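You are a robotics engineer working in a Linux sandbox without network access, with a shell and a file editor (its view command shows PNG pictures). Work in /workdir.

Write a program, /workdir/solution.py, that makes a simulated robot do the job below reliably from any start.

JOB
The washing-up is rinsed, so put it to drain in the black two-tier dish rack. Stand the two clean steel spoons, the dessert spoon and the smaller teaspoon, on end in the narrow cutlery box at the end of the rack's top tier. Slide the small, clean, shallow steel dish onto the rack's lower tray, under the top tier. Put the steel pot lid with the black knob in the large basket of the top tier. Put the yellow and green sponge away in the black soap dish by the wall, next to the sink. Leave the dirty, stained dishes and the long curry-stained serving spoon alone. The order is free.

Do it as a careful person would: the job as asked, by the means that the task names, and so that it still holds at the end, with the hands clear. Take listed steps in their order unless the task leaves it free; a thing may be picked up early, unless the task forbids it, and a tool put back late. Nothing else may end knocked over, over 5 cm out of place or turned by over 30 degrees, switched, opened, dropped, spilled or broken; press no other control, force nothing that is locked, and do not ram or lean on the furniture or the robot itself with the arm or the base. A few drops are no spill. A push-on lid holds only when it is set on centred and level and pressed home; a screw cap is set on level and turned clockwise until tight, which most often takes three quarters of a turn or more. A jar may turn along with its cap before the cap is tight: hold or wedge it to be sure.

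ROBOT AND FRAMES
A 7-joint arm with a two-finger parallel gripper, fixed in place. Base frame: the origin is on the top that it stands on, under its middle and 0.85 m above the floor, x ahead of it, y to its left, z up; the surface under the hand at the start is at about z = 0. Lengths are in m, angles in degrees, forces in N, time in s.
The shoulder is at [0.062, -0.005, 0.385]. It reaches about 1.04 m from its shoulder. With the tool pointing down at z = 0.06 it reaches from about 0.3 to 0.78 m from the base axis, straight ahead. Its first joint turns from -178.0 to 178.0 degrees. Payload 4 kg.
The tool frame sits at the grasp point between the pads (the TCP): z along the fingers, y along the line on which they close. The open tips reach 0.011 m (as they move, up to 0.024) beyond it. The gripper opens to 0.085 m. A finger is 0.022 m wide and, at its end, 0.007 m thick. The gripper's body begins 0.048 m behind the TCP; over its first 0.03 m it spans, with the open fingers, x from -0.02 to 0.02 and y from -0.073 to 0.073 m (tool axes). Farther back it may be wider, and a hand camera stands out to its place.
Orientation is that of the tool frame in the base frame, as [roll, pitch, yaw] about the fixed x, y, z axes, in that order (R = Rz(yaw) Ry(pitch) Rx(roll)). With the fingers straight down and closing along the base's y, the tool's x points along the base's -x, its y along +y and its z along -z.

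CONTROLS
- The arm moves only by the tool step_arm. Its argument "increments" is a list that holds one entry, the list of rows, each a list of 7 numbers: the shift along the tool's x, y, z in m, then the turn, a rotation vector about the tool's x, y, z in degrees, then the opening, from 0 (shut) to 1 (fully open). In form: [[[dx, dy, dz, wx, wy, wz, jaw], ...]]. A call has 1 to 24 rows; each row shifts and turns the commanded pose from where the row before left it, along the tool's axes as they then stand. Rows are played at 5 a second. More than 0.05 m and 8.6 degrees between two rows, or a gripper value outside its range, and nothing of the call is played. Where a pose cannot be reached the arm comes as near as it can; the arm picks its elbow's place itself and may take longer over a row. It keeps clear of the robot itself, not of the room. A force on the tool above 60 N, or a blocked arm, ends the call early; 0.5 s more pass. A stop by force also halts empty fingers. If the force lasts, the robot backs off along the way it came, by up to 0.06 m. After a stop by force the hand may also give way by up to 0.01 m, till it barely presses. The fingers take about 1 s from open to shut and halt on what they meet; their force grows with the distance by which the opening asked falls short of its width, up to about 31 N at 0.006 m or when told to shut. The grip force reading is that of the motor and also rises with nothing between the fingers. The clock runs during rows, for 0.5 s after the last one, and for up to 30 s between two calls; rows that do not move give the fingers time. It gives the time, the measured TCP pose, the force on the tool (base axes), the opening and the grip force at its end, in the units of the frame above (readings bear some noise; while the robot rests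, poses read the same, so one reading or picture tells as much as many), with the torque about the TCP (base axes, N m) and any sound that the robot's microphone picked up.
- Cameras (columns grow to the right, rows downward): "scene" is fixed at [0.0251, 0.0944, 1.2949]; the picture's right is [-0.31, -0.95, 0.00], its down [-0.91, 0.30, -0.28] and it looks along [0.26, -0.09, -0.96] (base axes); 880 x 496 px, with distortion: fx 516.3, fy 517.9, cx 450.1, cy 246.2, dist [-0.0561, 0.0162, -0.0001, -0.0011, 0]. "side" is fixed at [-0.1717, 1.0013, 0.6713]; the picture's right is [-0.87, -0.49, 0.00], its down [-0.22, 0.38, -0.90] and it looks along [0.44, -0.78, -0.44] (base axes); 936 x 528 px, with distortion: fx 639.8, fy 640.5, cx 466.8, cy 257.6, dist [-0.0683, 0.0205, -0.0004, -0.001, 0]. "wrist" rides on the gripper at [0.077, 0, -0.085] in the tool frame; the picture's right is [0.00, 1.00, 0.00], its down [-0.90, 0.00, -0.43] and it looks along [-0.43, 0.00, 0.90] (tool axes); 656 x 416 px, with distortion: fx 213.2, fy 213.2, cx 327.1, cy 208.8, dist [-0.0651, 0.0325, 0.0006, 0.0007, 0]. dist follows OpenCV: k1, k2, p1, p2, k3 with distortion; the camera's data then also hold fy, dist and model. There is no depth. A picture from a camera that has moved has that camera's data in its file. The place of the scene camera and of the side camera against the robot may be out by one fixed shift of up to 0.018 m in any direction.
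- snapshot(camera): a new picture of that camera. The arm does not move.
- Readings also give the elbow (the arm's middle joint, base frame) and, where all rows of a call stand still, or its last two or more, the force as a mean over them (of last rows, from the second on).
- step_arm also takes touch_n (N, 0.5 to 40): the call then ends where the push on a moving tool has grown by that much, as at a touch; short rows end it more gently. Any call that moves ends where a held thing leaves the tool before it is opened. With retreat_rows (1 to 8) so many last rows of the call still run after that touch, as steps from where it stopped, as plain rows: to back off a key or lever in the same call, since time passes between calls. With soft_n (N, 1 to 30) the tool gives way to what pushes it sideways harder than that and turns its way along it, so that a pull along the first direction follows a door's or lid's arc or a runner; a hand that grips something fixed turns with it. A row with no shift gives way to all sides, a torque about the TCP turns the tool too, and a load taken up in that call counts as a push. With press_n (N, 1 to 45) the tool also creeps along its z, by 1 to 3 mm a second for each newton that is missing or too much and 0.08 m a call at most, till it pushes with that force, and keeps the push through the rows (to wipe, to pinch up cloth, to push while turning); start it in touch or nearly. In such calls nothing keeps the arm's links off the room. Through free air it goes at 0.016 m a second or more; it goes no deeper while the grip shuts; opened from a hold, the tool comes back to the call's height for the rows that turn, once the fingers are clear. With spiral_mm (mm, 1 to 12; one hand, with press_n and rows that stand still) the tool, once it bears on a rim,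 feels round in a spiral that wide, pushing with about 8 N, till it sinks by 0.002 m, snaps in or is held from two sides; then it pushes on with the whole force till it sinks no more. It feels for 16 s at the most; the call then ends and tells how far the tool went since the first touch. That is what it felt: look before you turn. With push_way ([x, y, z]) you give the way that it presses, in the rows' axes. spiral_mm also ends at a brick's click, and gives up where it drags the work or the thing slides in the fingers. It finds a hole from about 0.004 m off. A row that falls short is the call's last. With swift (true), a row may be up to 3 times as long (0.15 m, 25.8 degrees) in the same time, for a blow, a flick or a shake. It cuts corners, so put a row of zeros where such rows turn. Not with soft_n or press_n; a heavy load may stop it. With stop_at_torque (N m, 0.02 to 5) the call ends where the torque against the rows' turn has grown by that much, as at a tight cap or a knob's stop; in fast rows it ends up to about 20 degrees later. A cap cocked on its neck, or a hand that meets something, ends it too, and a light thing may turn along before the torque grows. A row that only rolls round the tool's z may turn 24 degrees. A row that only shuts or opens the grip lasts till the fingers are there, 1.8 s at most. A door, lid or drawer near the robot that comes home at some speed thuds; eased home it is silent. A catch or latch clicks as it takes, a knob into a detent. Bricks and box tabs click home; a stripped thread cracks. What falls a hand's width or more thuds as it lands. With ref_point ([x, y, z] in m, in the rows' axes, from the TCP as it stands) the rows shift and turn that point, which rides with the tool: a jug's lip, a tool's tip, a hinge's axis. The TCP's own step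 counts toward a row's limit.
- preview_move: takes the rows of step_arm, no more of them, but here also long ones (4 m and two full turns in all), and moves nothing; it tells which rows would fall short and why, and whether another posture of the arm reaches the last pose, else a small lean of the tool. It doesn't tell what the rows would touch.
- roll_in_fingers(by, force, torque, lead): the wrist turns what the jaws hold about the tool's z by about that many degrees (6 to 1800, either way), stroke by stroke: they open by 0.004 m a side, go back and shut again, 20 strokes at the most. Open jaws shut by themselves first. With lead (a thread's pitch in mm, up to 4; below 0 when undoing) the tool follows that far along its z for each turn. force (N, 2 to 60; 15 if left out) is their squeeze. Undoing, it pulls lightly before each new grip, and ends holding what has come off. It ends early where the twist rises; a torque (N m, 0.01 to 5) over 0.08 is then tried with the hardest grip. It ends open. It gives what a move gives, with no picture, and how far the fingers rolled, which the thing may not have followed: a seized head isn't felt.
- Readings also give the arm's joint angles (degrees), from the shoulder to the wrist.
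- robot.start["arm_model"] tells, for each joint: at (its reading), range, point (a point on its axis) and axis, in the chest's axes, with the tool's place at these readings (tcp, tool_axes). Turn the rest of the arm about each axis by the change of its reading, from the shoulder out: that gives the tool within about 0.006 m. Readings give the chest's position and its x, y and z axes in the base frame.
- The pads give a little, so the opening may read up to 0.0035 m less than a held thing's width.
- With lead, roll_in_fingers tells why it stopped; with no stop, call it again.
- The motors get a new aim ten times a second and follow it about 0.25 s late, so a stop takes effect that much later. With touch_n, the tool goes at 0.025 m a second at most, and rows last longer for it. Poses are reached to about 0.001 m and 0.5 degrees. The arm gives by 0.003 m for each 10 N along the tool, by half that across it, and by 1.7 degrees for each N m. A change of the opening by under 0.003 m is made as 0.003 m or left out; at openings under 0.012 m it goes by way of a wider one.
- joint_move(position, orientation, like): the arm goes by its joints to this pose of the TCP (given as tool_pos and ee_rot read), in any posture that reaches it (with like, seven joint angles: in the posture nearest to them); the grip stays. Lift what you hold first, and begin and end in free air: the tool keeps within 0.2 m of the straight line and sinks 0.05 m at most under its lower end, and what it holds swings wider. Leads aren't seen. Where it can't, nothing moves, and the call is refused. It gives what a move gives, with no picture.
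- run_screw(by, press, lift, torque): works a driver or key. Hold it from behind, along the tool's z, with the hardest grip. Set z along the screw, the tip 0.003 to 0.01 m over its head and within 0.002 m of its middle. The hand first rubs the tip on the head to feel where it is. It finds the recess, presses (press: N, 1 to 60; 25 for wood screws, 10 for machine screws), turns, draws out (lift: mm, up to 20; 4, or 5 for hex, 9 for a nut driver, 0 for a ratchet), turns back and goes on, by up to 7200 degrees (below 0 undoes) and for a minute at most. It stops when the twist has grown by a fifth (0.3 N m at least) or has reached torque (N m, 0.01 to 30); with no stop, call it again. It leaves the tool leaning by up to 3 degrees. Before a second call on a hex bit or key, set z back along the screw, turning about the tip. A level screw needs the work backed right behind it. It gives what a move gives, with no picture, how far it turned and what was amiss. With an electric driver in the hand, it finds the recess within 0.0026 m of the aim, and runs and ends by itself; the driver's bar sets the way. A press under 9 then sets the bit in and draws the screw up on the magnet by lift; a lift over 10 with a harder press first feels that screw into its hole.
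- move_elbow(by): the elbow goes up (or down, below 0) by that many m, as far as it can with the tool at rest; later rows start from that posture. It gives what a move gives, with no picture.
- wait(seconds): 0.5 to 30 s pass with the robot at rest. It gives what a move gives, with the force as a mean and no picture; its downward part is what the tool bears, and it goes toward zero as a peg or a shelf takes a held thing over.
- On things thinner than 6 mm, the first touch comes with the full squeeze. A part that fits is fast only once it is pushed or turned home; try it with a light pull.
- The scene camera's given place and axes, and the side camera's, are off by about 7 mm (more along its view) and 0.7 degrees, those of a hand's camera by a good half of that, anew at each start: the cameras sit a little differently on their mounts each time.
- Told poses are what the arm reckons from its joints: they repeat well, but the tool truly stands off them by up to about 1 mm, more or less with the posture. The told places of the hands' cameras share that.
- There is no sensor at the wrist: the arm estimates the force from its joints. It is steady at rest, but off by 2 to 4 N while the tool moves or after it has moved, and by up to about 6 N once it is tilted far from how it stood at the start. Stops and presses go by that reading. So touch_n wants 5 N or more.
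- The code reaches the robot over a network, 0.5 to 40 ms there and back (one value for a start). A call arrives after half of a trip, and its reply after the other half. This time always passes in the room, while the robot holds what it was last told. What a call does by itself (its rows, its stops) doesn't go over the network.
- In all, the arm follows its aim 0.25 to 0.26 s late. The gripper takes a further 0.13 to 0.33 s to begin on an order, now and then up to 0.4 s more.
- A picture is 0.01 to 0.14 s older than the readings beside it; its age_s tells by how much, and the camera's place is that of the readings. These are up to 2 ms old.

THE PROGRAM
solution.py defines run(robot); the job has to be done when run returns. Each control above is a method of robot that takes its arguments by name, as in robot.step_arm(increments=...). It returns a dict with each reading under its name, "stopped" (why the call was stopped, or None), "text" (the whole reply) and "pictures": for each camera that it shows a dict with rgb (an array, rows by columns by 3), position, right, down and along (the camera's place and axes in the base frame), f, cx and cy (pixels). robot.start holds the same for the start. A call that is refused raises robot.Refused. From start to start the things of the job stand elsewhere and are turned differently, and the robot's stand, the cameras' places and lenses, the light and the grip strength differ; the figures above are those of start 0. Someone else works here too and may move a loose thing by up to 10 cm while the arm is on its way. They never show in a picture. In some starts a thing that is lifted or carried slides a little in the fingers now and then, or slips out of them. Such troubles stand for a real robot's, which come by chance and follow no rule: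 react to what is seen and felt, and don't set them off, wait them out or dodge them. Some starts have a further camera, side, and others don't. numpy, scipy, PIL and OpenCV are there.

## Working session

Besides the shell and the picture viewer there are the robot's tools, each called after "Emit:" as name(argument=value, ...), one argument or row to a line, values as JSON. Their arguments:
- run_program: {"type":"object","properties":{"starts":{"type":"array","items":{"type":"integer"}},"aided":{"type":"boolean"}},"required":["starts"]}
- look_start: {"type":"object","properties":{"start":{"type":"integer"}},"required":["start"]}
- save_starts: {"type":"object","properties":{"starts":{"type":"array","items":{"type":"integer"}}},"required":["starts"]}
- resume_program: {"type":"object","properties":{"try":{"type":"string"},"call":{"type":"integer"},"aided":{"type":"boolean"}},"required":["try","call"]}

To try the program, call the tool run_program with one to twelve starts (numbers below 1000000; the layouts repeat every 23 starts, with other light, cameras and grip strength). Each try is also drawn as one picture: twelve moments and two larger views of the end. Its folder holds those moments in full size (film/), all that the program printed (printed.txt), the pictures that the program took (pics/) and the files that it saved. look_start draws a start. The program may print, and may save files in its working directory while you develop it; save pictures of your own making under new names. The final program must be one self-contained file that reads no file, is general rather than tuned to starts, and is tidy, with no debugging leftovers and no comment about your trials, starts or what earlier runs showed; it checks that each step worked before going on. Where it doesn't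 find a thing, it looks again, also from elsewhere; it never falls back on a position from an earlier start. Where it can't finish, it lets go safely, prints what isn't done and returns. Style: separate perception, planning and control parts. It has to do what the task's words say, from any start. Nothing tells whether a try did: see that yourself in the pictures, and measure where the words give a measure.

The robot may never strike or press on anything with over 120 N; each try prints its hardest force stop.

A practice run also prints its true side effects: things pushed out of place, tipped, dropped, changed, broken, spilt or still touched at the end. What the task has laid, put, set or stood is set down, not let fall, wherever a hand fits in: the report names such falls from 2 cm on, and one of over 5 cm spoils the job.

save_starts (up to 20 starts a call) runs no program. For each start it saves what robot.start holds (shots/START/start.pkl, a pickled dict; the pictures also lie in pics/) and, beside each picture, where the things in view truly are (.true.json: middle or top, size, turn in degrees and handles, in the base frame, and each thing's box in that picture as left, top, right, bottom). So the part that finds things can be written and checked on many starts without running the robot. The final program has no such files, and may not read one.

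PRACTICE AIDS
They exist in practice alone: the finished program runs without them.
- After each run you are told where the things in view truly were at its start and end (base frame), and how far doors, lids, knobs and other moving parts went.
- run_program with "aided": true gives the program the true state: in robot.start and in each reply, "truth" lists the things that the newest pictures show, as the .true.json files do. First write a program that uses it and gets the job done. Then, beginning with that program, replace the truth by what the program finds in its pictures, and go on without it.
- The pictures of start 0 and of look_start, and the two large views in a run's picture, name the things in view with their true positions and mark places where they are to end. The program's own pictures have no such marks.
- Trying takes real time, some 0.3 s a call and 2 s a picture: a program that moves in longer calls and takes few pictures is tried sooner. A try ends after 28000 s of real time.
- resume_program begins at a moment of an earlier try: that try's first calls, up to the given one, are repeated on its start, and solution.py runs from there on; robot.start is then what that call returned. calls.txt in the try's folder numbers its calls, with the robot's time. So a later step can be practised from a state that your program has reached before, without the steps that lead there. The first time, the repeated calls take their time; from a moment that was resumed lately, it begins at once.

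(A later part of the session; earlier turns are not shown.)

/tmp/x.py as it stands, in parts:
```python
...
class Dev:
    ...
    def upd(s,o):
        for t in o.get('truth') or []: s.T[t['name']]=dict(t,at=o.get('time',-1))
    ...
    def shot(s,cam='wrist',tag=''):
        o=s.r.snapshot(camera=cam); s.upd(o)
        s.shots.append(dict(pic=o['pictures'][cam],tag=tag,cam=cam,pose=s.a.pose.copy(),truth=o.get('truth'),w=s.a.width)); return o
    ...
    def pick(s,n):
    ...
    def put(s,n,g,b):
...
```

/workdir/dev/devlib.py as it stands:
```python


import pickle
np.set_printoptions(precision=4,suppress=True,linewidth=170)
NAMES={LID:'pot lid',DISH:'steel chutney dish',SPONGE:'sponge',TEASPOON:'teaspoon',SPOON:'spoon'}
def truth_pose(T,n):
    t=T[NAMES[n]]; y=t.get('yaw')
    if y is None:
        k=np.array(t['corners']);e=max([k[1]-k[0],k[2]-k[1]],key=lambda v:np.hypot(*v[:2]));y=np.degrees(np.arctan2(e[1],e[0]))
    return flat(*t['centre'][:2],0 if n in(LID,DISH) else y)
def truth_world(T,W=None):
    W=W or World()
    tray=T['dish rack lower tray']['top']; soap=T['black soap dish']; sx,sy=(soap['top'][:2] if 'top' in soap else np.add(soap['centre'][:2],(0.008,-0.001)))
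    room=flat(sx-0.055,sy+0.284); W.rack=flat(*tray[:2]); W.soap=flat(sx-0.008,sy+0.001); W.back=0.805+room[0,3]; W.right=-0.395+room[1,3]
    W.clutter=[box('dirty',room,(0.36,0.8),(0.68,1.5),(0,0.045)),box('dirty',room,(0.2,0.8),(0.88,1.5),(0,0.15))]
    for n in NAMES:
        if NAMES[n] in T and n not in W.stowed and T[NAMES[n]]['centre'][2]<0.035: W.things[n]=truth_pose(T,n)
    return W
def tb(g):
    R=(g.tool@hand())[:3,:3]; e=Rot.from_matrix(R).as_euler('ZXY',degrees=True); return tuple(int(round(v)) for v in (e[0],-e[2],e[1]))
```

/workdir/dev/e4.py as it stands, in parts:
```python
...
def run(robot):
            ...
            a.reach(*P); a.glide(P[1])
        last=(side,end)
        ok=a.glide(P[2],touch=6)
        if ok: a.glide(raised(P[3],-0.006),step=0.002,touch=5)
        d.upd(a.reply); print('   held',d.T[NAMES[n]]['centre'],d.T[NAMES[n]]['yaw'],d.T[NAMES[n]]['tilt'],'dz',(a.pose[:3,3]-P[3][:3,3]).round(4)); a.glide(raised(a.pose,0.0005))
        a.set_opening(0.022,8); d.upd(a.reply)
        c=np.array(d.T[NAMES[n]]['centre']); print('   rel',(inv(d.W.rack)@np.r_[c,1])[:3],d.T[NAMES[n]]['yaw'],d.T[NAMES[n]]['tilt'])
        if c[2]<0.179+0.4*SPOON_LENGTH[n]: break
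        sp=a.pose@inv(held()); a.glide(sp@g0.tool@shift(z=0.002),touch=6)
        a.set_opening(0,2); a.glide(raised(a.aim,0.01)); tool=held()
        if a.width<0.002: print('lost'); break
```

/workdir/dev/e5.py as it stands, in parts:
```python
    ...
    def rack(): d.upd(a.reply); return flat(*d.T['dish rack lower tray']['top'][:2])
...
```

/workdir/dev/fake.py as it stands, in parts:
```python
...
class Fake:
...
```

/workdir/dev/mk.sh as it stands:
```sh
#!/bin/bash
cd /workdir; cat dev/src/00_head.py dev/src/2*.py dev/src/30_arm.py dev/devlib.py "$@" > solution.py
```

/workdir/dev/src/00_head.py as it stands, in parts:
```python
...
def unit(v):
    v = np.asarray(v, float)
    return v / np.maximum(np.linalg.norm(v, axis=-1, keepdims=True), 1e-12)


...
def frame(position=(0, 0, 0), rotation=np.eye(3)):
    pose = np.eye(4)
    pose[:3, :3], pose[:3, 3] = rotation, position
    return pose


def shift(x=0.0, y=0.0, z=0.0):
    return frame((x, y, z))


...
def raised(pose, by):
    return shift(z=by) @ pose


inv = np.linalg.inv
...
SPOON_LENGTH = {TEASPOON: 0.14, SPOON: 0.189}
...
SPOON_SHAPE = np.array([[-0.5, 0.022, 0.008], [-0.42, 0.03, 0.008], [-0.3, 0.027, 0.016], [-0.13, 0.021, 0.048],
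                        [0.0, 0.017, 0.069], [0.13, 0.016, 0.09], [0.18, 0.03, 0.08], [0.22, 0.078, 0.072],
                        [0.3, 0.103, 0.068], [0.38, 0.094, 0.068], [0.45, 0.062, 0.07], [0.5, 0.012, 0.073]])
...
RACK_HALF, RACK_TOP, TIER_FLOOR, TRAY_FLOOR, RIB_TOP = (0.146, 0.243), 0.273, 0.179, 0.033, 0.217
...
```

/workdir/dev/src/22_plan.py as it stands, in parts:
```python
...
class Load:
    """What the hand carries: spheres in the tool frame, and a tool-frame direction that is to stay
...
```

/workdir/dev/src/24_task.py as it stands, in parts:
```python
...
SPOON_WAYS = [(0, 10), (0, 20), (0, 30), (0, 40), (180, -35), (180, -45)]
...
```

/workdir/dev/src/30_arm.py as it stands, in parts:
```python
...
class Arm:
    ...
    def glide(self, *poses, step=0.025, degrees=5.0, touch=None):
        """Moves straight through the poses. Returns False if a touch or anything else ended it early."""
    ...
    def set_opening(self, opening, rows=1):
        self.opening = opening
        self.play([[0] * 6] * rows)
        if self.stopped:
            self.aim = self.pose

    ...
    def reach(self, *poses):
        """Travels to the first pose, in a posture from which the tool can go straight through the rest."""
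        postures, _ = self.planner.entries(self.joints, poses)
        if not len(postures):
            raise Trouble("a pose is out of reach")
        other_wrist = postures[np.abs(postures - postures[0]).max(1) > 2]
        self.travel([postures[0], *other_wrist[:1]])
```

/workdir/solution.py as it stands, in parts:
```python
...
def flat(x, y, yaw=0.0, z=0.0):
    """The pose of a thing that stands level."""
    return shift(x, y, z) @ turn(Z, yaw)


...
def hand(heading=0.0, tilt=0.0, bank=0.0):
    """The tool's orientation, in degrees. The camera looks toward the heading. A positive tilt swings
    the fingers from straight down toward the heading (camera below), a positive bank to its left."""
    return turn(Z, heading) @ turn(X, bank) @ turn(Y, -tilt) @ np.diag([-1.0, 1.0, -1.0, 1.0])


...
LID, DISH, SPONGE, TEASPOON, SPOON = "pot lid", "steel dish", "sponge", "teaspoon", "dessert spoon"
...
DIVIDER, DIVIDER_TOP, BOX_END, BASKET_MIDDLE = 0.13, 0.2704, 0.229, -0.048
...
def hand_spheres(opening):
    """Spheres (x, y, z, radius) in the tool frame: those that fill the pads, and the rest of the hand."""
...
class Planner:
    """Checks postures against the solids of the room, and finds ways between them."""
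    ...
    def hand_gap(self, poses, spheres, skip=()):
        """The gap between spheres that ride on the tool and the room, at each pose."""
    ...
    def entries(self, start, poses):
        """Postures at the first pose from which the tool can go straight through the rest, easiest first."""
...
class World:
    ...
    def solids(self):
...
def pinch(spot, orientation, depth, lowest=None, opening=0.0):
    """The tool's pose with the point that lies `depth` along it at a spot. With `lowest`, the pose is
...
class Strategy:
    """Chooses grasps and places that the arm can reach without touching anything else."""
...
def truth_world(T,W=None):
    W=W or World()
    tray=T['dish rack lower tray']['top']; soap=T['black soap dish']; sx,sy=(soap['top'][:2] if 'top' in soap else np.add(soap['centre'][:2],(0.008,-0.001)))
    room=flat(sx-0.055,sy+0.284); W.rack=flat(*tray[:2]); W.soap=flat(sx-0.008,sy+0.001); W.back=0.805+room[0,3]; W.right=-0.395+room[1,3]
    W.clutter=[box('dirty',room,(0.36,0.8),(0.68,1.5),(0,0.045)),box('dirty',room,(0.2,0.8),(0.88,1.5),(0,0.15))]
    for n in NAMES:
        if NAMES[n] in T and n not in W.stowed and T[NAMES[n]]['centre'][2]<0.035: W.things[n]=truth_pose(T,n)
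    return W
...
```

```bash
cd /workdir; cat > dev/e9.py <<'EOF'
def stand_pose(name,rack,x,wall,foot,top,lat):
    L,h=SPOON_LENGTH[name],0.094 if wall>0 else 0.0914
    tip=SPOON_SHAPE[-1]*[1,0,1]*L; y0=0.229 if wall>0 else 0.13
    f=np.array([x,y0-wall*foot,TIER_FLOOR]); up=np.array([x+h*np.tan(np.radians(lat)),y0-wall*top,TIER_FLOOR+h])
    ax=unit(f-up); z=unit(Y-ax*ax[1])
    return rack@frame(f,np.column_stack([ax,np.cross(z,ax),z]))@shift(*-tip)
def run(robot):
    d=Dev(robot); a=d.a; plan=d.S.plan
    for n,way,x,wall,trials in JOBS:
        SPOON_WAYS[:]=[way]; d.S.berth=lambda *a,**k:1
        g0,st=d.pick(n)
        if st: d.put(n,g0,st); g0,st=d.pick(n)
        tool=g0.tool; first=True; L=SPOON_LENGTH[n]
        def T(): d.upd(a.reply); t=d.T[NAMES[n]]; return (inv(d.W.rack)@np.r_[t['centre'],1])[:3],t['yaw'],t['tilt']
        def pose():
            c,yaw,tilt=T(); y=np.radians(yaw); m=np.tan(np.radians(abs(tilt-90)))/abs(np.sin(y)); ax=unit([m*np.cos(y),m*np.sin(y),-1]); z=unit(Y-ax*ax[1])
            return d.W.rack@frame(c-0.0475*L*z,np.column_stack([ax,np.cross(z,ax),z]))
        for foot,top,lat in trials:
            rest=stand_pose(n,d.W.rack,x,wall,foot,top,lat); inw=shift(y=-wall*0.015)@rest
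            P=[p@tool for p in (raised(inw,0.125),raised(inw,0.03),raised(rest,0.006),rest)]
            if first: a.reach(*P); a.glide(P[1]); first=False; d.shot('wrist')
            if a.glide(P[2],touch=6): a.glide(raised(P[3],-0.006),step=0.002,touch=5)
            a.glide(raised(a.pose,0.0008))
            print('TRIAL',foot,top,lat,'held',*T(),'dz',round(a.pose[2,3]-P[3][2,3],4),end=' ')
            a.set_opening(0.016,12); c=T(); print('   rest',*c)
            if abs(c[2]-90)>28: break
            a.glide(pose()@g0.tool@shift(z=0.004),step=0.01)
            a.set_opening(0,2); a.glide(raised(a.aim,0.006))
            if a.width<0.002: print('lost'); break
            tool=inv(pose())@a.pose
        a.set_opening(0.03); a.load=Load(); a.glide(a.aim@shift(z=-0.05))
EOF
(cat dev/devcls.py; echo "Dev.QUIET=True;JOBS=[(TEASPOON,(0,20),0.06,-1,[(.016,.004,0),(.016,.008,0),(.016,.005,3),(.016,.005,-3),(.019,.004,0),(.019,.008,0),(.019,.005,4.5),(.022,.004,0),(.022,.008,0),(.025,.004,0),(.025,.008,0),(.028,.004,0),(.032,.004,0)]),(SPOON,(0,30),-0.03,1,[(.026,.005,0),(.026,.009,0),(.029,.005,0),(.029,.009,0),(.029,.005,3),(.032,.005,0),(.032,.009,0),(.035,.005,0),(.035,.009,0),(.038,.005,0),(.041,.005,0),(.044,.005,0)])]"; cat dev/e9.py) > /tmp/x.py; dev/mk.sh /tmp/x.py; python dev/fake.py 0 2>&1 | grep -v jm | head -12
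```

```text
teaspoon grasp (180, 0, 0) stage
   touch dz -0.006
   width 0.0 None
   berth [-0.171  0.583  0.   ] tool z [ 0.  0. -1.]
   dz -0.01
teaspoon grasp (180, 0, 0) stage
   touch dz -0.006
   width 0.0 None
TRIAL 0.016 0.004 0 held [-0.135  0.673  0.007] -144.0 0 dz -0.0052    rest [-0.135  0.673  0.007] -144.0 0
dessert spoon grasp (0, 30, 0) 
   touch dz -0.006
   width 0.0 None
```

Emit:
run_program(
  starts=[0],
  aided=true,
)

```text
start 0: the program ran to its end; ended at 210 s after 133 calls; force stops 0; side effects: none; picture: runs/021_start0/film.png
truly, at the start (base frame, m): spoon middle [0.293, 0.274, 0.009], turned 179.0 degrees; dish rack cutlery box top [0.581, 0.039, 0.179], turned 180.0 degrees; teaspoon middle [0.446, 0.535, 0.007], turned -144.0 degrees; steel chutney dish middle [0.241, 0.405, 0.015], turned 68.0 degrees; dish rack lower tray top [0.581, -0.138, 0.033], turned 180.0 degrees; pot lid middle [0.624, 0.311, 0.028], turned 101.0 degrees; dish rack top basket top [0.581, -0.186, 0.179], turned 180.0 degrees; sponge middle [0.7, 0.509, 0.016]; black soap dish top [0.055, -0.284, 0.004], turned 180.0 degrees; canister middle [0.65, 0.43, 0.773], turned -97.0 degrees
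truly, at the end (base frame, m): spoon middle [0.551, 0.085, 0.269], turned -92.0 degrees; dish rack cutlery box top [0.581, 0.039, 0.179], turned 180.0 degrees; teaspoon middle [0.626, 0.05, 0.186], turned 24.0 degrees; steel chutney dish middle [0.241, 0.405, 0.015], turned 68.0 degrees; dish rack lower tray top [0.581, -0.138, 0.033], turned 180.0 degrees; pot lid middle [0.624, 0.311, 0.028], turned 101.0 degrees; dish rack top basket top [0.581, -0.186, 0.179], turned 180.0 degrees; sponge middle [0.7, 0.509, 0.016]; black soap dish top [0.055, -0.284, 0.004], turned 180.0 degrees; dish rack middle [0.581, -0.138, 0.138], turned 180.0 degrees; drying mat middle [0.527, -0.133, 0.002], turned 180.0 degrees
truly, parts that move: sink wall socket switch turns from -7 (shut) to 7 (open) degrees: -7 at the start, -7 to -7 on the way, -7 at the end
teaspoon grasp (180, 0, 0) stage
   touch dz -0.0007
   width 0.0078 None
   berth [-0.171  0.583  0.   ] tool z [ 0.  0. -1.]
   dz -0.0005
teaspoon grasp (0, 20, 0) 
   touch dz -0.0008
   width 0.0089 None
TRIAL 0.016 0.004 0 held [0.045 0.188 0.186] 24.0 18 dz -0.0003    rest [0.045 0.188 0.186] 24.0 18
dessert spoon grasp (0, 30, 0) 
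   touch dz -0.0005
   width 0.0107 None
TRIAL 0.026 0.005 0 held [-0.03   0.22   0.273] -90.0 103 dz 0.0011    rest [-0.031  0.224  0.272] -89.0 104
TRIAL 0.026 0.009 0 held [-0.03   0.216  0.274] -88.0 100 dz 0.0008    rest [-0.029  0.224  0.272] -89.0 105
TRIAL 0.029 0.005 0 held [-0.03   0.219  0.273] -90.0 104 dz 0.0011    rest [-0.03   0.223  0.271] -90.0 107
TRIAL 0.029 0.009 0 held [-0.031  0.215  0.273] -91.0 101 dz 0.0011    rest [-0.031  0.224  0.271] -91.0 106
TRIAL 0.029 0.005 3 held [-0.025  0.218  0.273] -102.0 104 dz 0.0006    rest [-0.026  0.223  0.271] -97.0 107
TRIAL 0.032 0.005 0 held [-0.03   0.218  0.272] -91.0 105 dz 0.0014    rest [-0.03   0.223  0.27 ] -90.0 108
TRIAL 0.032 0.009 0 held [-0.03   0.215  0.273] -91.0 104 dz 0.0003    rest [-0.03   0.223  0.27 ] -91.0 108
TRIAL 0.035 0.005 0 held [-0.03   0.218  0.271] -90.0 108 dz -0.0001    rest [-0.03   0.223  0.269] -90.0 111
TRIAL 0.035 0.009 0 held [-0.03   0.215  0.272] -91.0 105 dz 0.0007    rest [-0.03   0.223  0.27 ] -91.0 110
TRIAL 0.038 0.005 0 held [-0.03   0.219  0.27 ] -90.0 109 dz 0.0004    rest [-0.03   0.223  0.269] -90.0 112
TRIAL 0.041 0.005 0 held [-0.03   0.217  0.27 ] -90.0 110 dz 0.0015    rest [-0.03   0.223  0.268] -91.0 113
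TRIAL 0.044 0.005 0 held [-0.03   0.217  0.268] -91.0 113 dz -0.0002    rest [-0.03   0.222  0.266] -92.0 116
```

```bash
cd /workdir; sed -n 18,40p runs/021_start0/calls.txt | tr '\n' ';'; ls runs/021_start0/pics | tr '\n' ' '; cat dev/mont.py
```

```text
18 32.7 s snapshot;19 35.7 s step_arm;20 37.7 s step_arm;21 39.4 s step_arm;22 40.9 s step_arm;23 40.9 s snapshot;24 44.8 s joint_move;25 49.2 s joint_move;26 51.9 s joint_move;27 53.2 s step_arm;28 53.2 s snapshot;29 54.9 s step_arm;30 56.8 s step_arm;31 57.7 s step_arm;32 61.0 s step_arm;33 62.1 s step_arm;34 63.3 s step_arm;35 68.9 s joint_move;36 71.7 s joint_move;37 71.7 s snapshot;38 74.7 s step_arm;39 76.6 s step_arm;40 78.2 s step_arm;000_scene.json 000_scene.png 000_side.json 000_side.png 000_wrist.json 000_wrist.png 004_wrist.json 004_wrist.png 010_wrist.json 010_wrist.png 016_wrist.json 016_wrist.png 020_wrist.json 020_wrist.png 023_wrist.json 023_wrist.png 029_wrist.json 029_wrist.png 036_wrist.json 036_wrist.png 048_wrist.json 048_wrist.png 054_wrist.json 054_wrist.png 061_wrist.json 061_wrist.png import sys,cv2,numpy as np
def mont(files,out,cols=2,scale=1.0,labels=None):
    ims=[cv2.imread(f) if isinstance(f,str) else f for f in files]
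    ims=[cv2.resize(i,None,fx=scale,fy=scale,interpolation=cv2.INTER_AREA if scale<1 else cv2.INTER_CUBIC) for i in ims]
    H=max(i.shape[0] for i in ims);W=max(i.shape[1] for i in ims)
    rows=(len(ims)+cols-1)//cols
    M=np.zeros((rows*H,cols*W,3),np.uint8)
    for k,i in enumerate(ims):
        r,c=divmod(k,cols); M[r*H:r*H+i.shape[0],c*W:c*W+i.shape[1]]=i
        if labels: cv2.putText(M,str(labels[k]),(c*W+4,r*H+16),0,0.55,(0,255,255),2)
    cv2.imwrite(out,M)
if __name__=='__main__':
    mont(sys.argv[4:],sys.argv[1],int(sys.argv[2]),float(sys.argv[3]))
```

```bash
cd /workdir; R=runs/021_start0/pics; python dev/mont.py /tmp/m.png 2 1.0 $R/023_wrist.png $R/029_wrist.png $R/036_wrist.png $R/061_wrist.png
```

```text
(no output)
```

View /tmp/m.png

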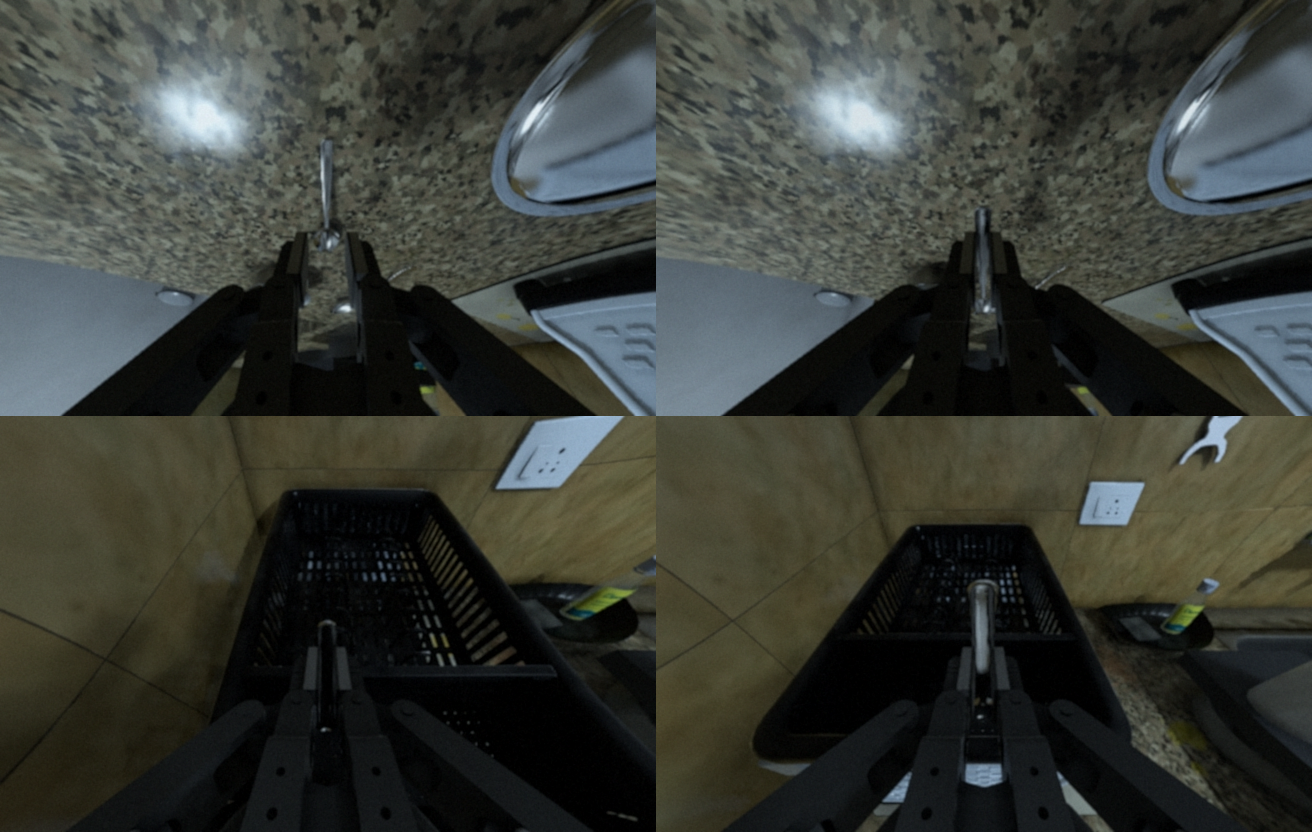

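```bash
cd /workdir; dev/mk.sh; cat > dev/t6.py <<'EOF'
import sys,time; sys.path.insert(0,'dev')
M={}; exec(open('solution.py').read(),M); globals().update(M)
from fake import Fake
def stand_pose(name,rack,x,wall,facing,foot,top):
    L,h=SPOON_LENGTH[name],0.094 if wall>0 else 0.0914
    tip=SPOON_SHAPE[-1]*[1,0,1]*L; y0=0.229 if wall>0 else 0.13
    f=np.array([x,y0-wall*foot,TIER_FLOOR]); up=np.array([x,y0-wall*top,TIER_FLOOR+h])
    ax=unit(f-up); z=facing*unit(Y-ax*ax[1])
    return rack@frame(f,np.column_stack([ax,np.cross(z,ax),z]))@shift(*-tip)
for i in (0,17,11):
  r=Fake(i,M); T={t['name']:t for t in r.start['truth']}; W=truth_world(T); W.things={}; W.stowed={LID:W.rack@flat(0,BASKET_MIDDLE,0,0.222)}; P=Planner(r.K); S=Strategy(P,W); P.solids=W.solids()
  pads,body=hand_spheres(0.016)
  for n,grips in ((TEASPOON,(-.28,-.32,-.36)),(SPOON,(-.18,-.22))):
    for wall,facing in ((1,1),(-1,-1)):
      for grip in grips:
        o=[]
        for way in ((0,20),(0,30),(0,40),(180,-40),(180,-55)):
            tool=pinch((grip*SPOON_LENGTH[n],0,0),hand(*way),0.02,0.0003,0.022)
            s=''
            for x in (-0.07,0,0.07):
                rest=stand_pose(n,W.rack,x,wall,facing,0.03,0.007); p=rest@tool
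                s+='#' if len(P.entries(r.q,[raised(p,0.12),p,p@shift(z=-0.03)])[0]) else '.'
            o.append(f'{way}: {P.hand_gap([p],pads)[0]*1000:3.0f} {P.hand_gap([p],body)[0]*1000:3.0f} {s}')
        print(i,n[:4],wall,grip,*o,sep='  ')
EOF
python dev/t6.py
```

```text
0  teas  1  -0.28  (0, 20):   3  10 ##.  (0, 30):   2  15 ##.  (0, 40):   1  20 ##.  (180, -40):   1  20 ##.  (180, -55):   2  27 ...
0  teas  1  -0.32  (0, 20):   8  14 ##.  (0, 30):   7  20 ##.  (0, 40):   7  25 ##.  (180, -40):   7  25 ##.  (180, -55):   7  32 ...
0  teas  1  -0.36  (0, 20):  12  19 ##.  (0, 30):  12  25 ##.  (0, 40):  12  30 ##.  (180, -40):  12  30 ##.  (180, -55):  13  38 ...
0  teas  -1  -0.28  (0, 20):   5  -2 ...  (0, 30):   4  16 ...  (0, 40):   3  26 ...  (180, -40):   3   0 ...  (180, -55):   4  34 ###
0  teas  -1  -0.32  (0, 20):   9   2 ...  (0, 30):   8  21 ...  (0, 40):   8  31 ...  (180, -40):   8   5 ...  (180, -55):   9  39 ###
0  teas  -1  -0.36  (0, 20):  14   7 ...  (0, 30):  14  26 ...  (0, 40):  14  35 ...  (180, -40):  14  10 ...  (180, -55):  14  44 ###
0  dess  1  -0.18  (0, 20):  21  24 ##.  (0, 30):  21  31 ##.  (0, 40):  21  37 ##.  (180, -40):  21  37 ##.  (180, -55):  21  45 ...
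0  dess  1  -0.22  (0, 20):  28  31 ##.  (0, 30):  28  38 ##.  (0, 40):  28  44 ##.  (180, -40):  28  44 ##.  (180, -55):  29  53 ...
0  dess  -1  -0.18  (0, 20):  23  16 ...  (0, 30):  23  34 ...  (0, 40):  23  43 ...  (180, -40):  23  18 ...  (180, -55):  23  50 ###
0  dess  -1  -0.22  (0, 20):  30  23 ...  (0, 30):  30  41 ...  (0, 40):  30  49 ...  (180, -40):  30  25 ...  (180, -55):  31  54 ###
17  teas  1  -0.28  (0, 20):   3  10 #..  (0, 30):   2  15 #..  (0, 40):   1  20 #..  (180, -40):   1  20 #..  (180, -55):   2  22 ...
17  teas  1  -0.32  (0, 20):   8  14 #..  (0, 30):   7  20 #..  (0, 40):   7  22 #..  (180, -40):   7  22 #..  (180, -55):   7  22 ...
17  teas  1  -0.36  (0, 20):  12  19 #..  (0, 30):  12  22 #..  (0, 40):  12  22 #..  (180, -40):  12  22 #..  (180, -55):  13  22 ...
17  teas  -1  -0.28  (0, 20):   5  -2 ...  (0, 30):   4  16 ...  (0, 40):   3  22 ...  (180, -40):   3   0 ...  (180, -55):   4  22 ##.
17  teas  -1  -0.32  (0, 20):   9   2 ...  (0, 30):   8  21 ...  (0, 40):   8  22 ...  (180, -40):   8   5 ...  (180, -55):   9  22 ##.
17  teas  -1  -0.36  (0, 20):  14   7 ...  (0, 30):  14  22 ...  (0, 40):  14  22 ...  (180, -40):  14  10 ...  (180, -55):  14  22 ##.
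17  dess  1  -0.18  (0, 20):  21  22 #..  (0, 30):  21  22 #..  (0, 40):  21  22 #..  (180, -40):  21  22 #..  (180, -55):  21  22 ...
17  dess  1  -0.22  (0, 20):  28  22 #..  (0, 30):  28  22 #..  (0, 40):  28  22 #..  (180, -40):  28  22 #..  (180, -55):  29  22 ...
17  dess  -1  -0.18  (0, 20):  23  16 ...  (0, 30):  23  22 ...  (0, 40):  23  22 ...  (180, -40):  23  18 ...  (180, -55):  23  22 ##.
17  dess  -1  -0.22  (0, 20):  30  22 ...  (0, 30):  30  22 ...  (0, 40):  30  22 ...  (180, -40):  30  22 ...  (180, -55):  31  22 ##.
11  teas  1  -0.28  (0, 20):   3  10 ###  (0, 30):   2  15 ###  (0, 40):   1  20 ##.  (180, -40):   1  20 ##.  (180, -55):   2  27 ...
11  teas  1  -0.32  (0, 20):   8  14 ###  (0, 30):   7  20 ###  (0, 40):   7  25 ##.  (180, -40):   7  25 ##.  (180, -55):   7  32 ...
11  teas  1  -0.36  (0, 20):  12  19 ###  (0, 30):  12  25 ###  (0, 40):  12  30 ##.  (180, -40):  12  30 ##.  (180, -55):  13  38 ...
11  teas  -1  -0.28  (0, 20):   5  -2 ...  (0, 30):   4  16 ...  (0, 40):   3  26 ...  (180, -40):   3   0 ...  (180, -55):   4  34 ###
11  teas  -1  -0.32  (0, 20):   9   2 ...  (0, 30):   8  21 ...  (0, 40):   8  31 ...  (180, -40):   8   5 ...  (180, -55):   9  39 ###
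11  teas  -1  -0.36  (0, 20):  14   7 ...  (0, 30):  14  26 ...  (0, 40):  14  35 ...  (180, -40):  14  10 ...  (180, -55):  14  44 ###
11  dess  1  -0.18  (0, 20):  21  24 ###  (0, 30):  21  31 ###  (0, 40):  21  37 ##.  (180, -40):  21  37 ##.  (180, -55):  21  45 ...
11  dess  1  -0.22  (0, 20):  28  31 ###  (0, 30):  28  38 ##.  (0, 40):  28  44 ##.  (180, -40):  28  44 ##.  (180, -55):  29  53 ...
11  dess  -1  -0.18  (0, 20):  23  16 ...  (0, 30):  23  34 ...  (0, 40):  23  43 ...  (180, -40):  23  18 ...  (180, -55):  23  50 ###
11  dess  -1  -0.22  (0, 20):  30  23 ...  (0, 30):  30  41 ...  (0, 40):  30  49 ...  (180, -40):  30  25 ...  (180, -55):  31  54 ###
```

```bash
cd /workdir; python - <<'EOF'
p='dev/e9.py'; s=open(p).read()
s=s.replace("d.shot('wrist')\n","""d.shot('wrist')
            if foot==trials[0][0] and top==trials[0][1]:
                for step,tn in [(.0005,2),(.0005,3),(.0005,3),(.0005,5),(.001,5),(.001,5),(.002,5)]:
                    a.glide(raised(P[3],0.006),touch=6); a.glide(raised(P[3],-0.005),step=step,touch=tn)
                    print('touch',step,tn,'dz',round(a.pose[2,3]-P[3][2,3],4),'F',a.force,'w',a.width,*T(),(a.stopped or '')[:90])
                    if a.width<0.002: return
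""")
s=s.replace("if a.glide(P[2],touch=6): a.glide(raised(P[3],-0.006),step=0.002,touch=5)\n            a.glide(raised(a.pose,0.0008))","a.glide(P[2],touch=6); a.glide(raised(P[3],0.004),step=0.002,touch=5)")
s=s.replace("if abs(c[2]-90)>28","if abs(c[2]-90)>36").replace("shift(z=0.004)","shift(z=0.002)")
open('dev/e10.py','w').write(s)
EOF
(cat dev/devcls.py; echo "Dev.QUIET=True;SPOON_GRIP[TEASPOON]=-0.32;JOBS=[(TEASPOON,(0,30),-0.03,1,[(.030,.007,0),(.030,.011,0),(.030,.007,2),(.030,.007,-3),(.025,.007,0),(.020,.007,0),(.035,.007,0),(.035,.011,0),(.040,.007,0),(.045,.007,0),(.030,.007,4),(.030,.007,5),(.030,.007,7)])]"; cat dev/e10.py) > /tmp/x.py; dev/mk.sh /tmp/x.py; python dev/fake.py 0 2>&1 | grep -v jm | head -12
```

```text
teaspoon grasp (180, 0, 0) stage
   touch dz -0.006
   width 0.0 None
   berth [-0.171  0.583  0.   ] tool z [ 0.  0. -1.]
   dz -0.01
teaspoon grasp (0, 0, 0) stage
   touch dz -0.006
   width 0.0 None
touch 0.0005 2 dz -0.005 F [0. 0. 0.] w 0.0 [-0.135  0.673  0.007] -144.0 0 
start 0 cpu 2.0 sim 49
```

Emit:
run_program(
  starts=[0],
  aided=true,
)

```text
start 0: the program ran to its end; ended at 337 s after 211 calls; force stops 8, the hardest at 66 N; side effects: none; picture: runs/022_start0/film.png
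truly, at the start (base frame, m): spoon middle [0.293, 0.274, 0.009], turned 179.0 degrees; dish rack cutlery box top [0.581, 0.039, 0.179], turned 180.0 degrees; teaspoon middle [0.446, 0.535, 0.007], turned -144.0 degrees; steel chutney dish middle [0.241, 0.405, 0.015], turned 68.0 degrees; dish rack lower tray top [0.581, -0.138, 0.033], turned 180.0 degrees; pot lid middle [0.624, 0.311, 0.028], turned 101.0 degrees; dish rack top basket top [0.581, -0.186, 0.179], turned 180.0 degrees; sponge middle [0.7, 0.509, 0.016]; black soap dish top [0.055, -0.284, 0.004], turned 180.0 degrees; canister middle [0.65, 0.43, 0.773], turned -97.0 degrees
truly, at the end (base frame, m): spoon middle [0.293, 0.274, 0.009], turned 179.0 degrees; dish rack cutlery box top [0.583, 0.038, 0.179], turned 180.0 degrees; teaspoon middle [0.561, 0.082, 0.246], turned -101.0 degrees; steel chutney dish middle [0.241, 0.405, 0.015], turned 68.0 degrees; dish rack lower tray top [0.582, -0.139, 0.033], turned 180.0 degrees; pot lid middle [0.624, 0.311, 0.028], turned 101.0 degrees; dish rack top basket top [0.581, -0.187, 0.179], turned 180.0 degrees; sponge middle [0.7, 0.509, 0.016]; black soap dish top [0.055, -0.284, 0.004], turned 180.0 degrees; dish rack middle [0.582, -0.139, 0.138], turned 180.0 degrees; drying mat middle [0.527, -0.133, 0.002], turned 180.0 degrees
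[-0.5 -4.   3.6] w 0.0089 [-0.024  0.212  0.251] -107.0 105 stopped in row 8: the force on the tool changed by as much as was asked; the commanded pos
touch 0.0005 3 dz 0.0038 F [-2.  -4.   3.8] w 0.0089 [-0.025  0.212  0.252] -109.0 105 stopped in row 9: the force on the tool changed by as much as was asked; the commanded pos
touch 0.0005 5 dz 0.0031 F [-1.8 -3.2  3.2] w 0.0089 [-0.024  0.212  0.251] -106.0 105 stopped in row 10: the force on the tool changed by as much as was asked; the commanded po
touch 0.001 5 dz 0.0038 F [-1.  -2.3  1.8] w 0.0089 [-0.024  0.211  0.252] -108.0 105 stopped in row 7: the force on the tool changed by as much as was asked; the commanded pos
touch 0.001 5 dz 0.0031 F [-1.5 -1.4  2.8] w 0.0089 [-0.024  0.212  0.251] -110.0 105 stopped in row 6: the force on the tool changed by as much as was asked; the commanded pos
touch 0.002 5 dz 0.0037 F [-2.2 -1.4  3.9] w 0.0089 [-0.024  0.211  0.252] -107.0 105 stopped in row 4: the force on the tool changed by as much as was asked; the commanded pos
TRIAL 0.03 0.007 5 held [-0.024  0.211  0.252] -107.0 105 dz 0.0039    rest [-0.024  0.221  0.246] -103.0 109
touch 0.0005 2 dz -0.0027 F [-2.1 -2.6  3.4] w 0.0089 [-0.019  0.219  0.246] -98.0 110 stopped in row 5: the force on the tool changed by as much as was asked; the commanded pos
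touch 0.0005 3 dz 0.0037 F [-2.3 -1.7  3.8] w 0.0089 [-0.021  0.211  0.251] -114.0 106 stopped in row 8: the force on the tool changed by as much as was asked; the commanded pos
touch 0.0005 3 dz 0.0034 F [-2.8 -0.6  4.1] w 0.0089 [-0.023  0.211  0.251] -113.0 106 stopped in row 8: the force on the tool changed by as much as was asked; the commanded pos
touch 0.0005 5 dz 0.004 F [-1.6 -1.7  4.4] w 0.0089 [-0.022  0.21   0.252] -112.0 106 stopped in row 9: the force on the tool changed by as much as was asked; the commanded pos
touch 0.001 5 dz 0.0038 F [-1.1 -2.   4.7] w 0.0089 [-0.022  0.211  0.251] -113.0 106 stopped in row 6: the force on the tool changed by as much as was asked; the commanded pos
touch 0.001 5 dz 0.0037 F [-0.6 -2.3  3. ] w 0.0089 [-0.022  0.211  0.251] -113.0 106 stopped in row 7: the force on the tool changed by as much as was asked; the commanded pos
touch 0.002 5 dz 0.0038 F [ 0.2 -1.5  3.1] w 0.0089 [-0.021  0.211  0.251] -113.0 106 stopped in row 4: the force on the tool changed by as much as was asked; the commanded pos
TRIAL 0.03 0.007 7 held [-0.023  0.21   0.252] -113.0 106 dz 0.0042    rest [-0.022  0.22   0.246] -110.0 110
```

```bash
cd /workdir; head -n 24 runs/022_start0/printed.txt | cut -c1-150; grep TRIAL runs/022_start0/printed.txt; grep -c "60 N" runs/022_start0/printed.txt;  grep -v "changed by as much" runs/022_start0/printed.txt | grep stopped | cut -c1-200 | head
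```

```text
teaspoon grasp (180, 0, 0) stage
   touch dz -0.0007
   width 0.0 None
   berth [-0.171  0.583  0.   ] tool z [ 0.  0. -1.]
   dz -0.0008
teaspoon grasp (0, 0, 0) stage
   touch dz -0.0008
   width 0.007 None
REFUSED it found no way there; nothing moved
REFUSED it found no way there; nothing moved
REFUSED it found no way there; nothing moved
REFUSED it found no way there; nothing moved
REFUSED it found no way there; nothing moved
REFUSED it found no way there; nothing moved
REFUSED it found no way there; nothing moved
touch 0.0005 2 dz 0.0378 F [-1.7 -2.5  4. ] w 0.007 [-0.031  0.198  0.285] -90.0 104 stopped in row 3: the force on the tool changed by as much as was
touch 0.0005 3 dz 0.0375 F [-3.5 -3.4  3.9] w 0.007 [-0.031  0.198  0.285] -90.0 104 stopped in row 5: the force on the tool changed by as much as was
touch 0.0005 3 dz 0.0375 F [-2.4 -3.8  3.8] w 0.007 [-0.031  0.199  0.285] -90.0 104 stopped in row 4: the force on the tool changed by as much as was
touch 0.0005 5 dz 0.0374 F [-2.2 -2.9  4.4] w 0.007 [-0.031  0.199  0.285] -90.0 104 stopped in row 7: the force on the tool changed by as much as was
touch 0.001 5 dz 0.0374 F [-2.9 -3.   4.5] w 0.007 [-0.031  0.199  0.284] -90.0 104 stopped in row 4: the force on the tool changed by as much as was 
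touch 0.001 5 dz 0.0372 F [-2.2 -1.6  4.5] w 0.007 [-0.031  0.199  0.284] -90.0 104 stopped in row 5: the force on the tool changed by as much as was 
touch 0.002 5 dz 0.0375 F [-1.2 -0.6  5.6] w 0.007 [-0.031  0.199  0.285] -90.0 104 stopped in row 3: the force on the tool changed by as much as was 
TRIAL 0.03 0.007 0 held [-0.031  0.199  0.285] -90.0 104 dz 0.038    rest [-0.032  0.219  0.245] -90.0 112
TRIAL 0.03 0.011 0 held [-0.031  0.209  0.252] -88.0 102 dz 0.0036    rest [-0.03   0.22   0.246] -89.0 109
TRIAL 0.03 0.007 0 held [-0.031  0.199  0.285] -90.0 104 dz 0.038    rest [-0.032  0.219  0.245] -90.0 112
TRIAL 0.03 0.011 0 held [-0.031  0.209  0.252] -88.0 102 dz 0.0036    rest [-0.03   0.22   0.246] -89.0 109
TRIAL 0.03 0.007 2 held [-0.028  0.212  0.252] -98.0 104 dz 0.0044    rest [-0.029  0.221  0.246] -91.0 108
TRIAL 0.03 0.007 -3 held [-0.034  0.212  0.252] -78.0 104 dz 0.0039    rest [-0.033  0.221  0.246] -84.0 108
TRIAL 0.025 0.007 0 held [-0.03   0.214  0.252] -89.0 101 dz 0.0033    rest [-0.03   0.222  0.247] -89.0 106
TRIAL 0.02 0.007 0 held [-0.029  0.215  0.253] -88.0 98 dz 0.0034    rest [-0.028  0.222  0.248] -90.0 103
TRIAL 0.035 0.007 0 held [-0.029  0.221  0.248] -86.0 105 dz 0.0022    rest [-0.029  0.223  0.247] -88.0 104
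TRIAL 0.035 0.011 0 held [-0.032  0.223  0.247] -87.0 105 dz -0.0008    rest [-0.032  0.223  0.247] -89.0 105
TRIAL 0.04 0.007 0 held [-0.033  0.222  0.249] -87.0 107 dz 0.0026    rest [-0.033  0.223  0.247] -88.0 106
TRIAL 0.045 0.007 0 held [-0.032  0.216  0.253] -89.0 110 dz 0.0083    rest [-0.031  0.222  0.246] -89.0 109
TRIAL 0.03 0.007 4 held [-0.025  0.212  0.252] -109.0 103 dz 0.0046    rest [-0.025  0.222  0.246] -104.0 108
TRIAL 0.03 0.007 5 held [-0.024  0.211  0.252] -107.0 105 dz 0.0039    rest [-0.024  0.221  0.246] -103.0 109
TRIAL 0.03 0.007 7 held [-0.023  0.21   0.252] -113.0 106 dz 0.0042    rest [-0.022  0.22   0.246] -110.0 110
0
```

```bash
cd /workdir; head -n 40 runs/022_start0/calls.txt | tr '\n' ';'; R=runs/022_start0/pics; ls $R | grep png | tr '\n' ' '; F=$(ls $R/*wrist.png | sed -n '2,5p'); python dev/mont.py /tmp/m.png 2 0.8 $F
```

```text
1 2.1 s joint_move;2 5.2 s joint_move;3 5.2 s snapshot;4 8.3 s step_arm;5 10.2 s step_arm;6 11.6 s step_arm;7 13.1 s step_arm;8 13.1 s snapshot;9 15.2 s joint_move;10 17.9 s step_arm;11 19.5 s step_arm;12 20.2 s step_arm;13 20.2 s snapshot;14 22.0 s step_arm;15 23.5 s step_arm;16 23.5 s snapshot;17 32.1 s joint_move;18 32.2 s snapshot;19 35.2 s step_arm;20 37.2 s step_arm;21 38.9 s step_arm;22 40.4 s step_arm;23 40.5 s snapshot;24 45.8 s joint_move;25 50.4 s joint_move;26 55.2 s joint_move;27 61.3 s joint_move;28 65.6 s joint_move;29 70.2 s joint_move;30 75.4 s joint_move;31 79.4 s joint_move;32 82.4 s joint_move;33 86.0 s joint_move;34 89.0 s joint_move;35 93.7 s joint_move;36 96.4 s joint_move;37 99.4 s joint_move;38 104.0 s joint_move;39 105.3 s step_arm;40 105.3 s snapshot;000_scene.png 000_side.png 000_wrist.png 004_wrist.png 010_wrist.png 016_wrist.png 020_wrist.png 023_wrist.png 029_wrist.png 062_wrist.png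 
```

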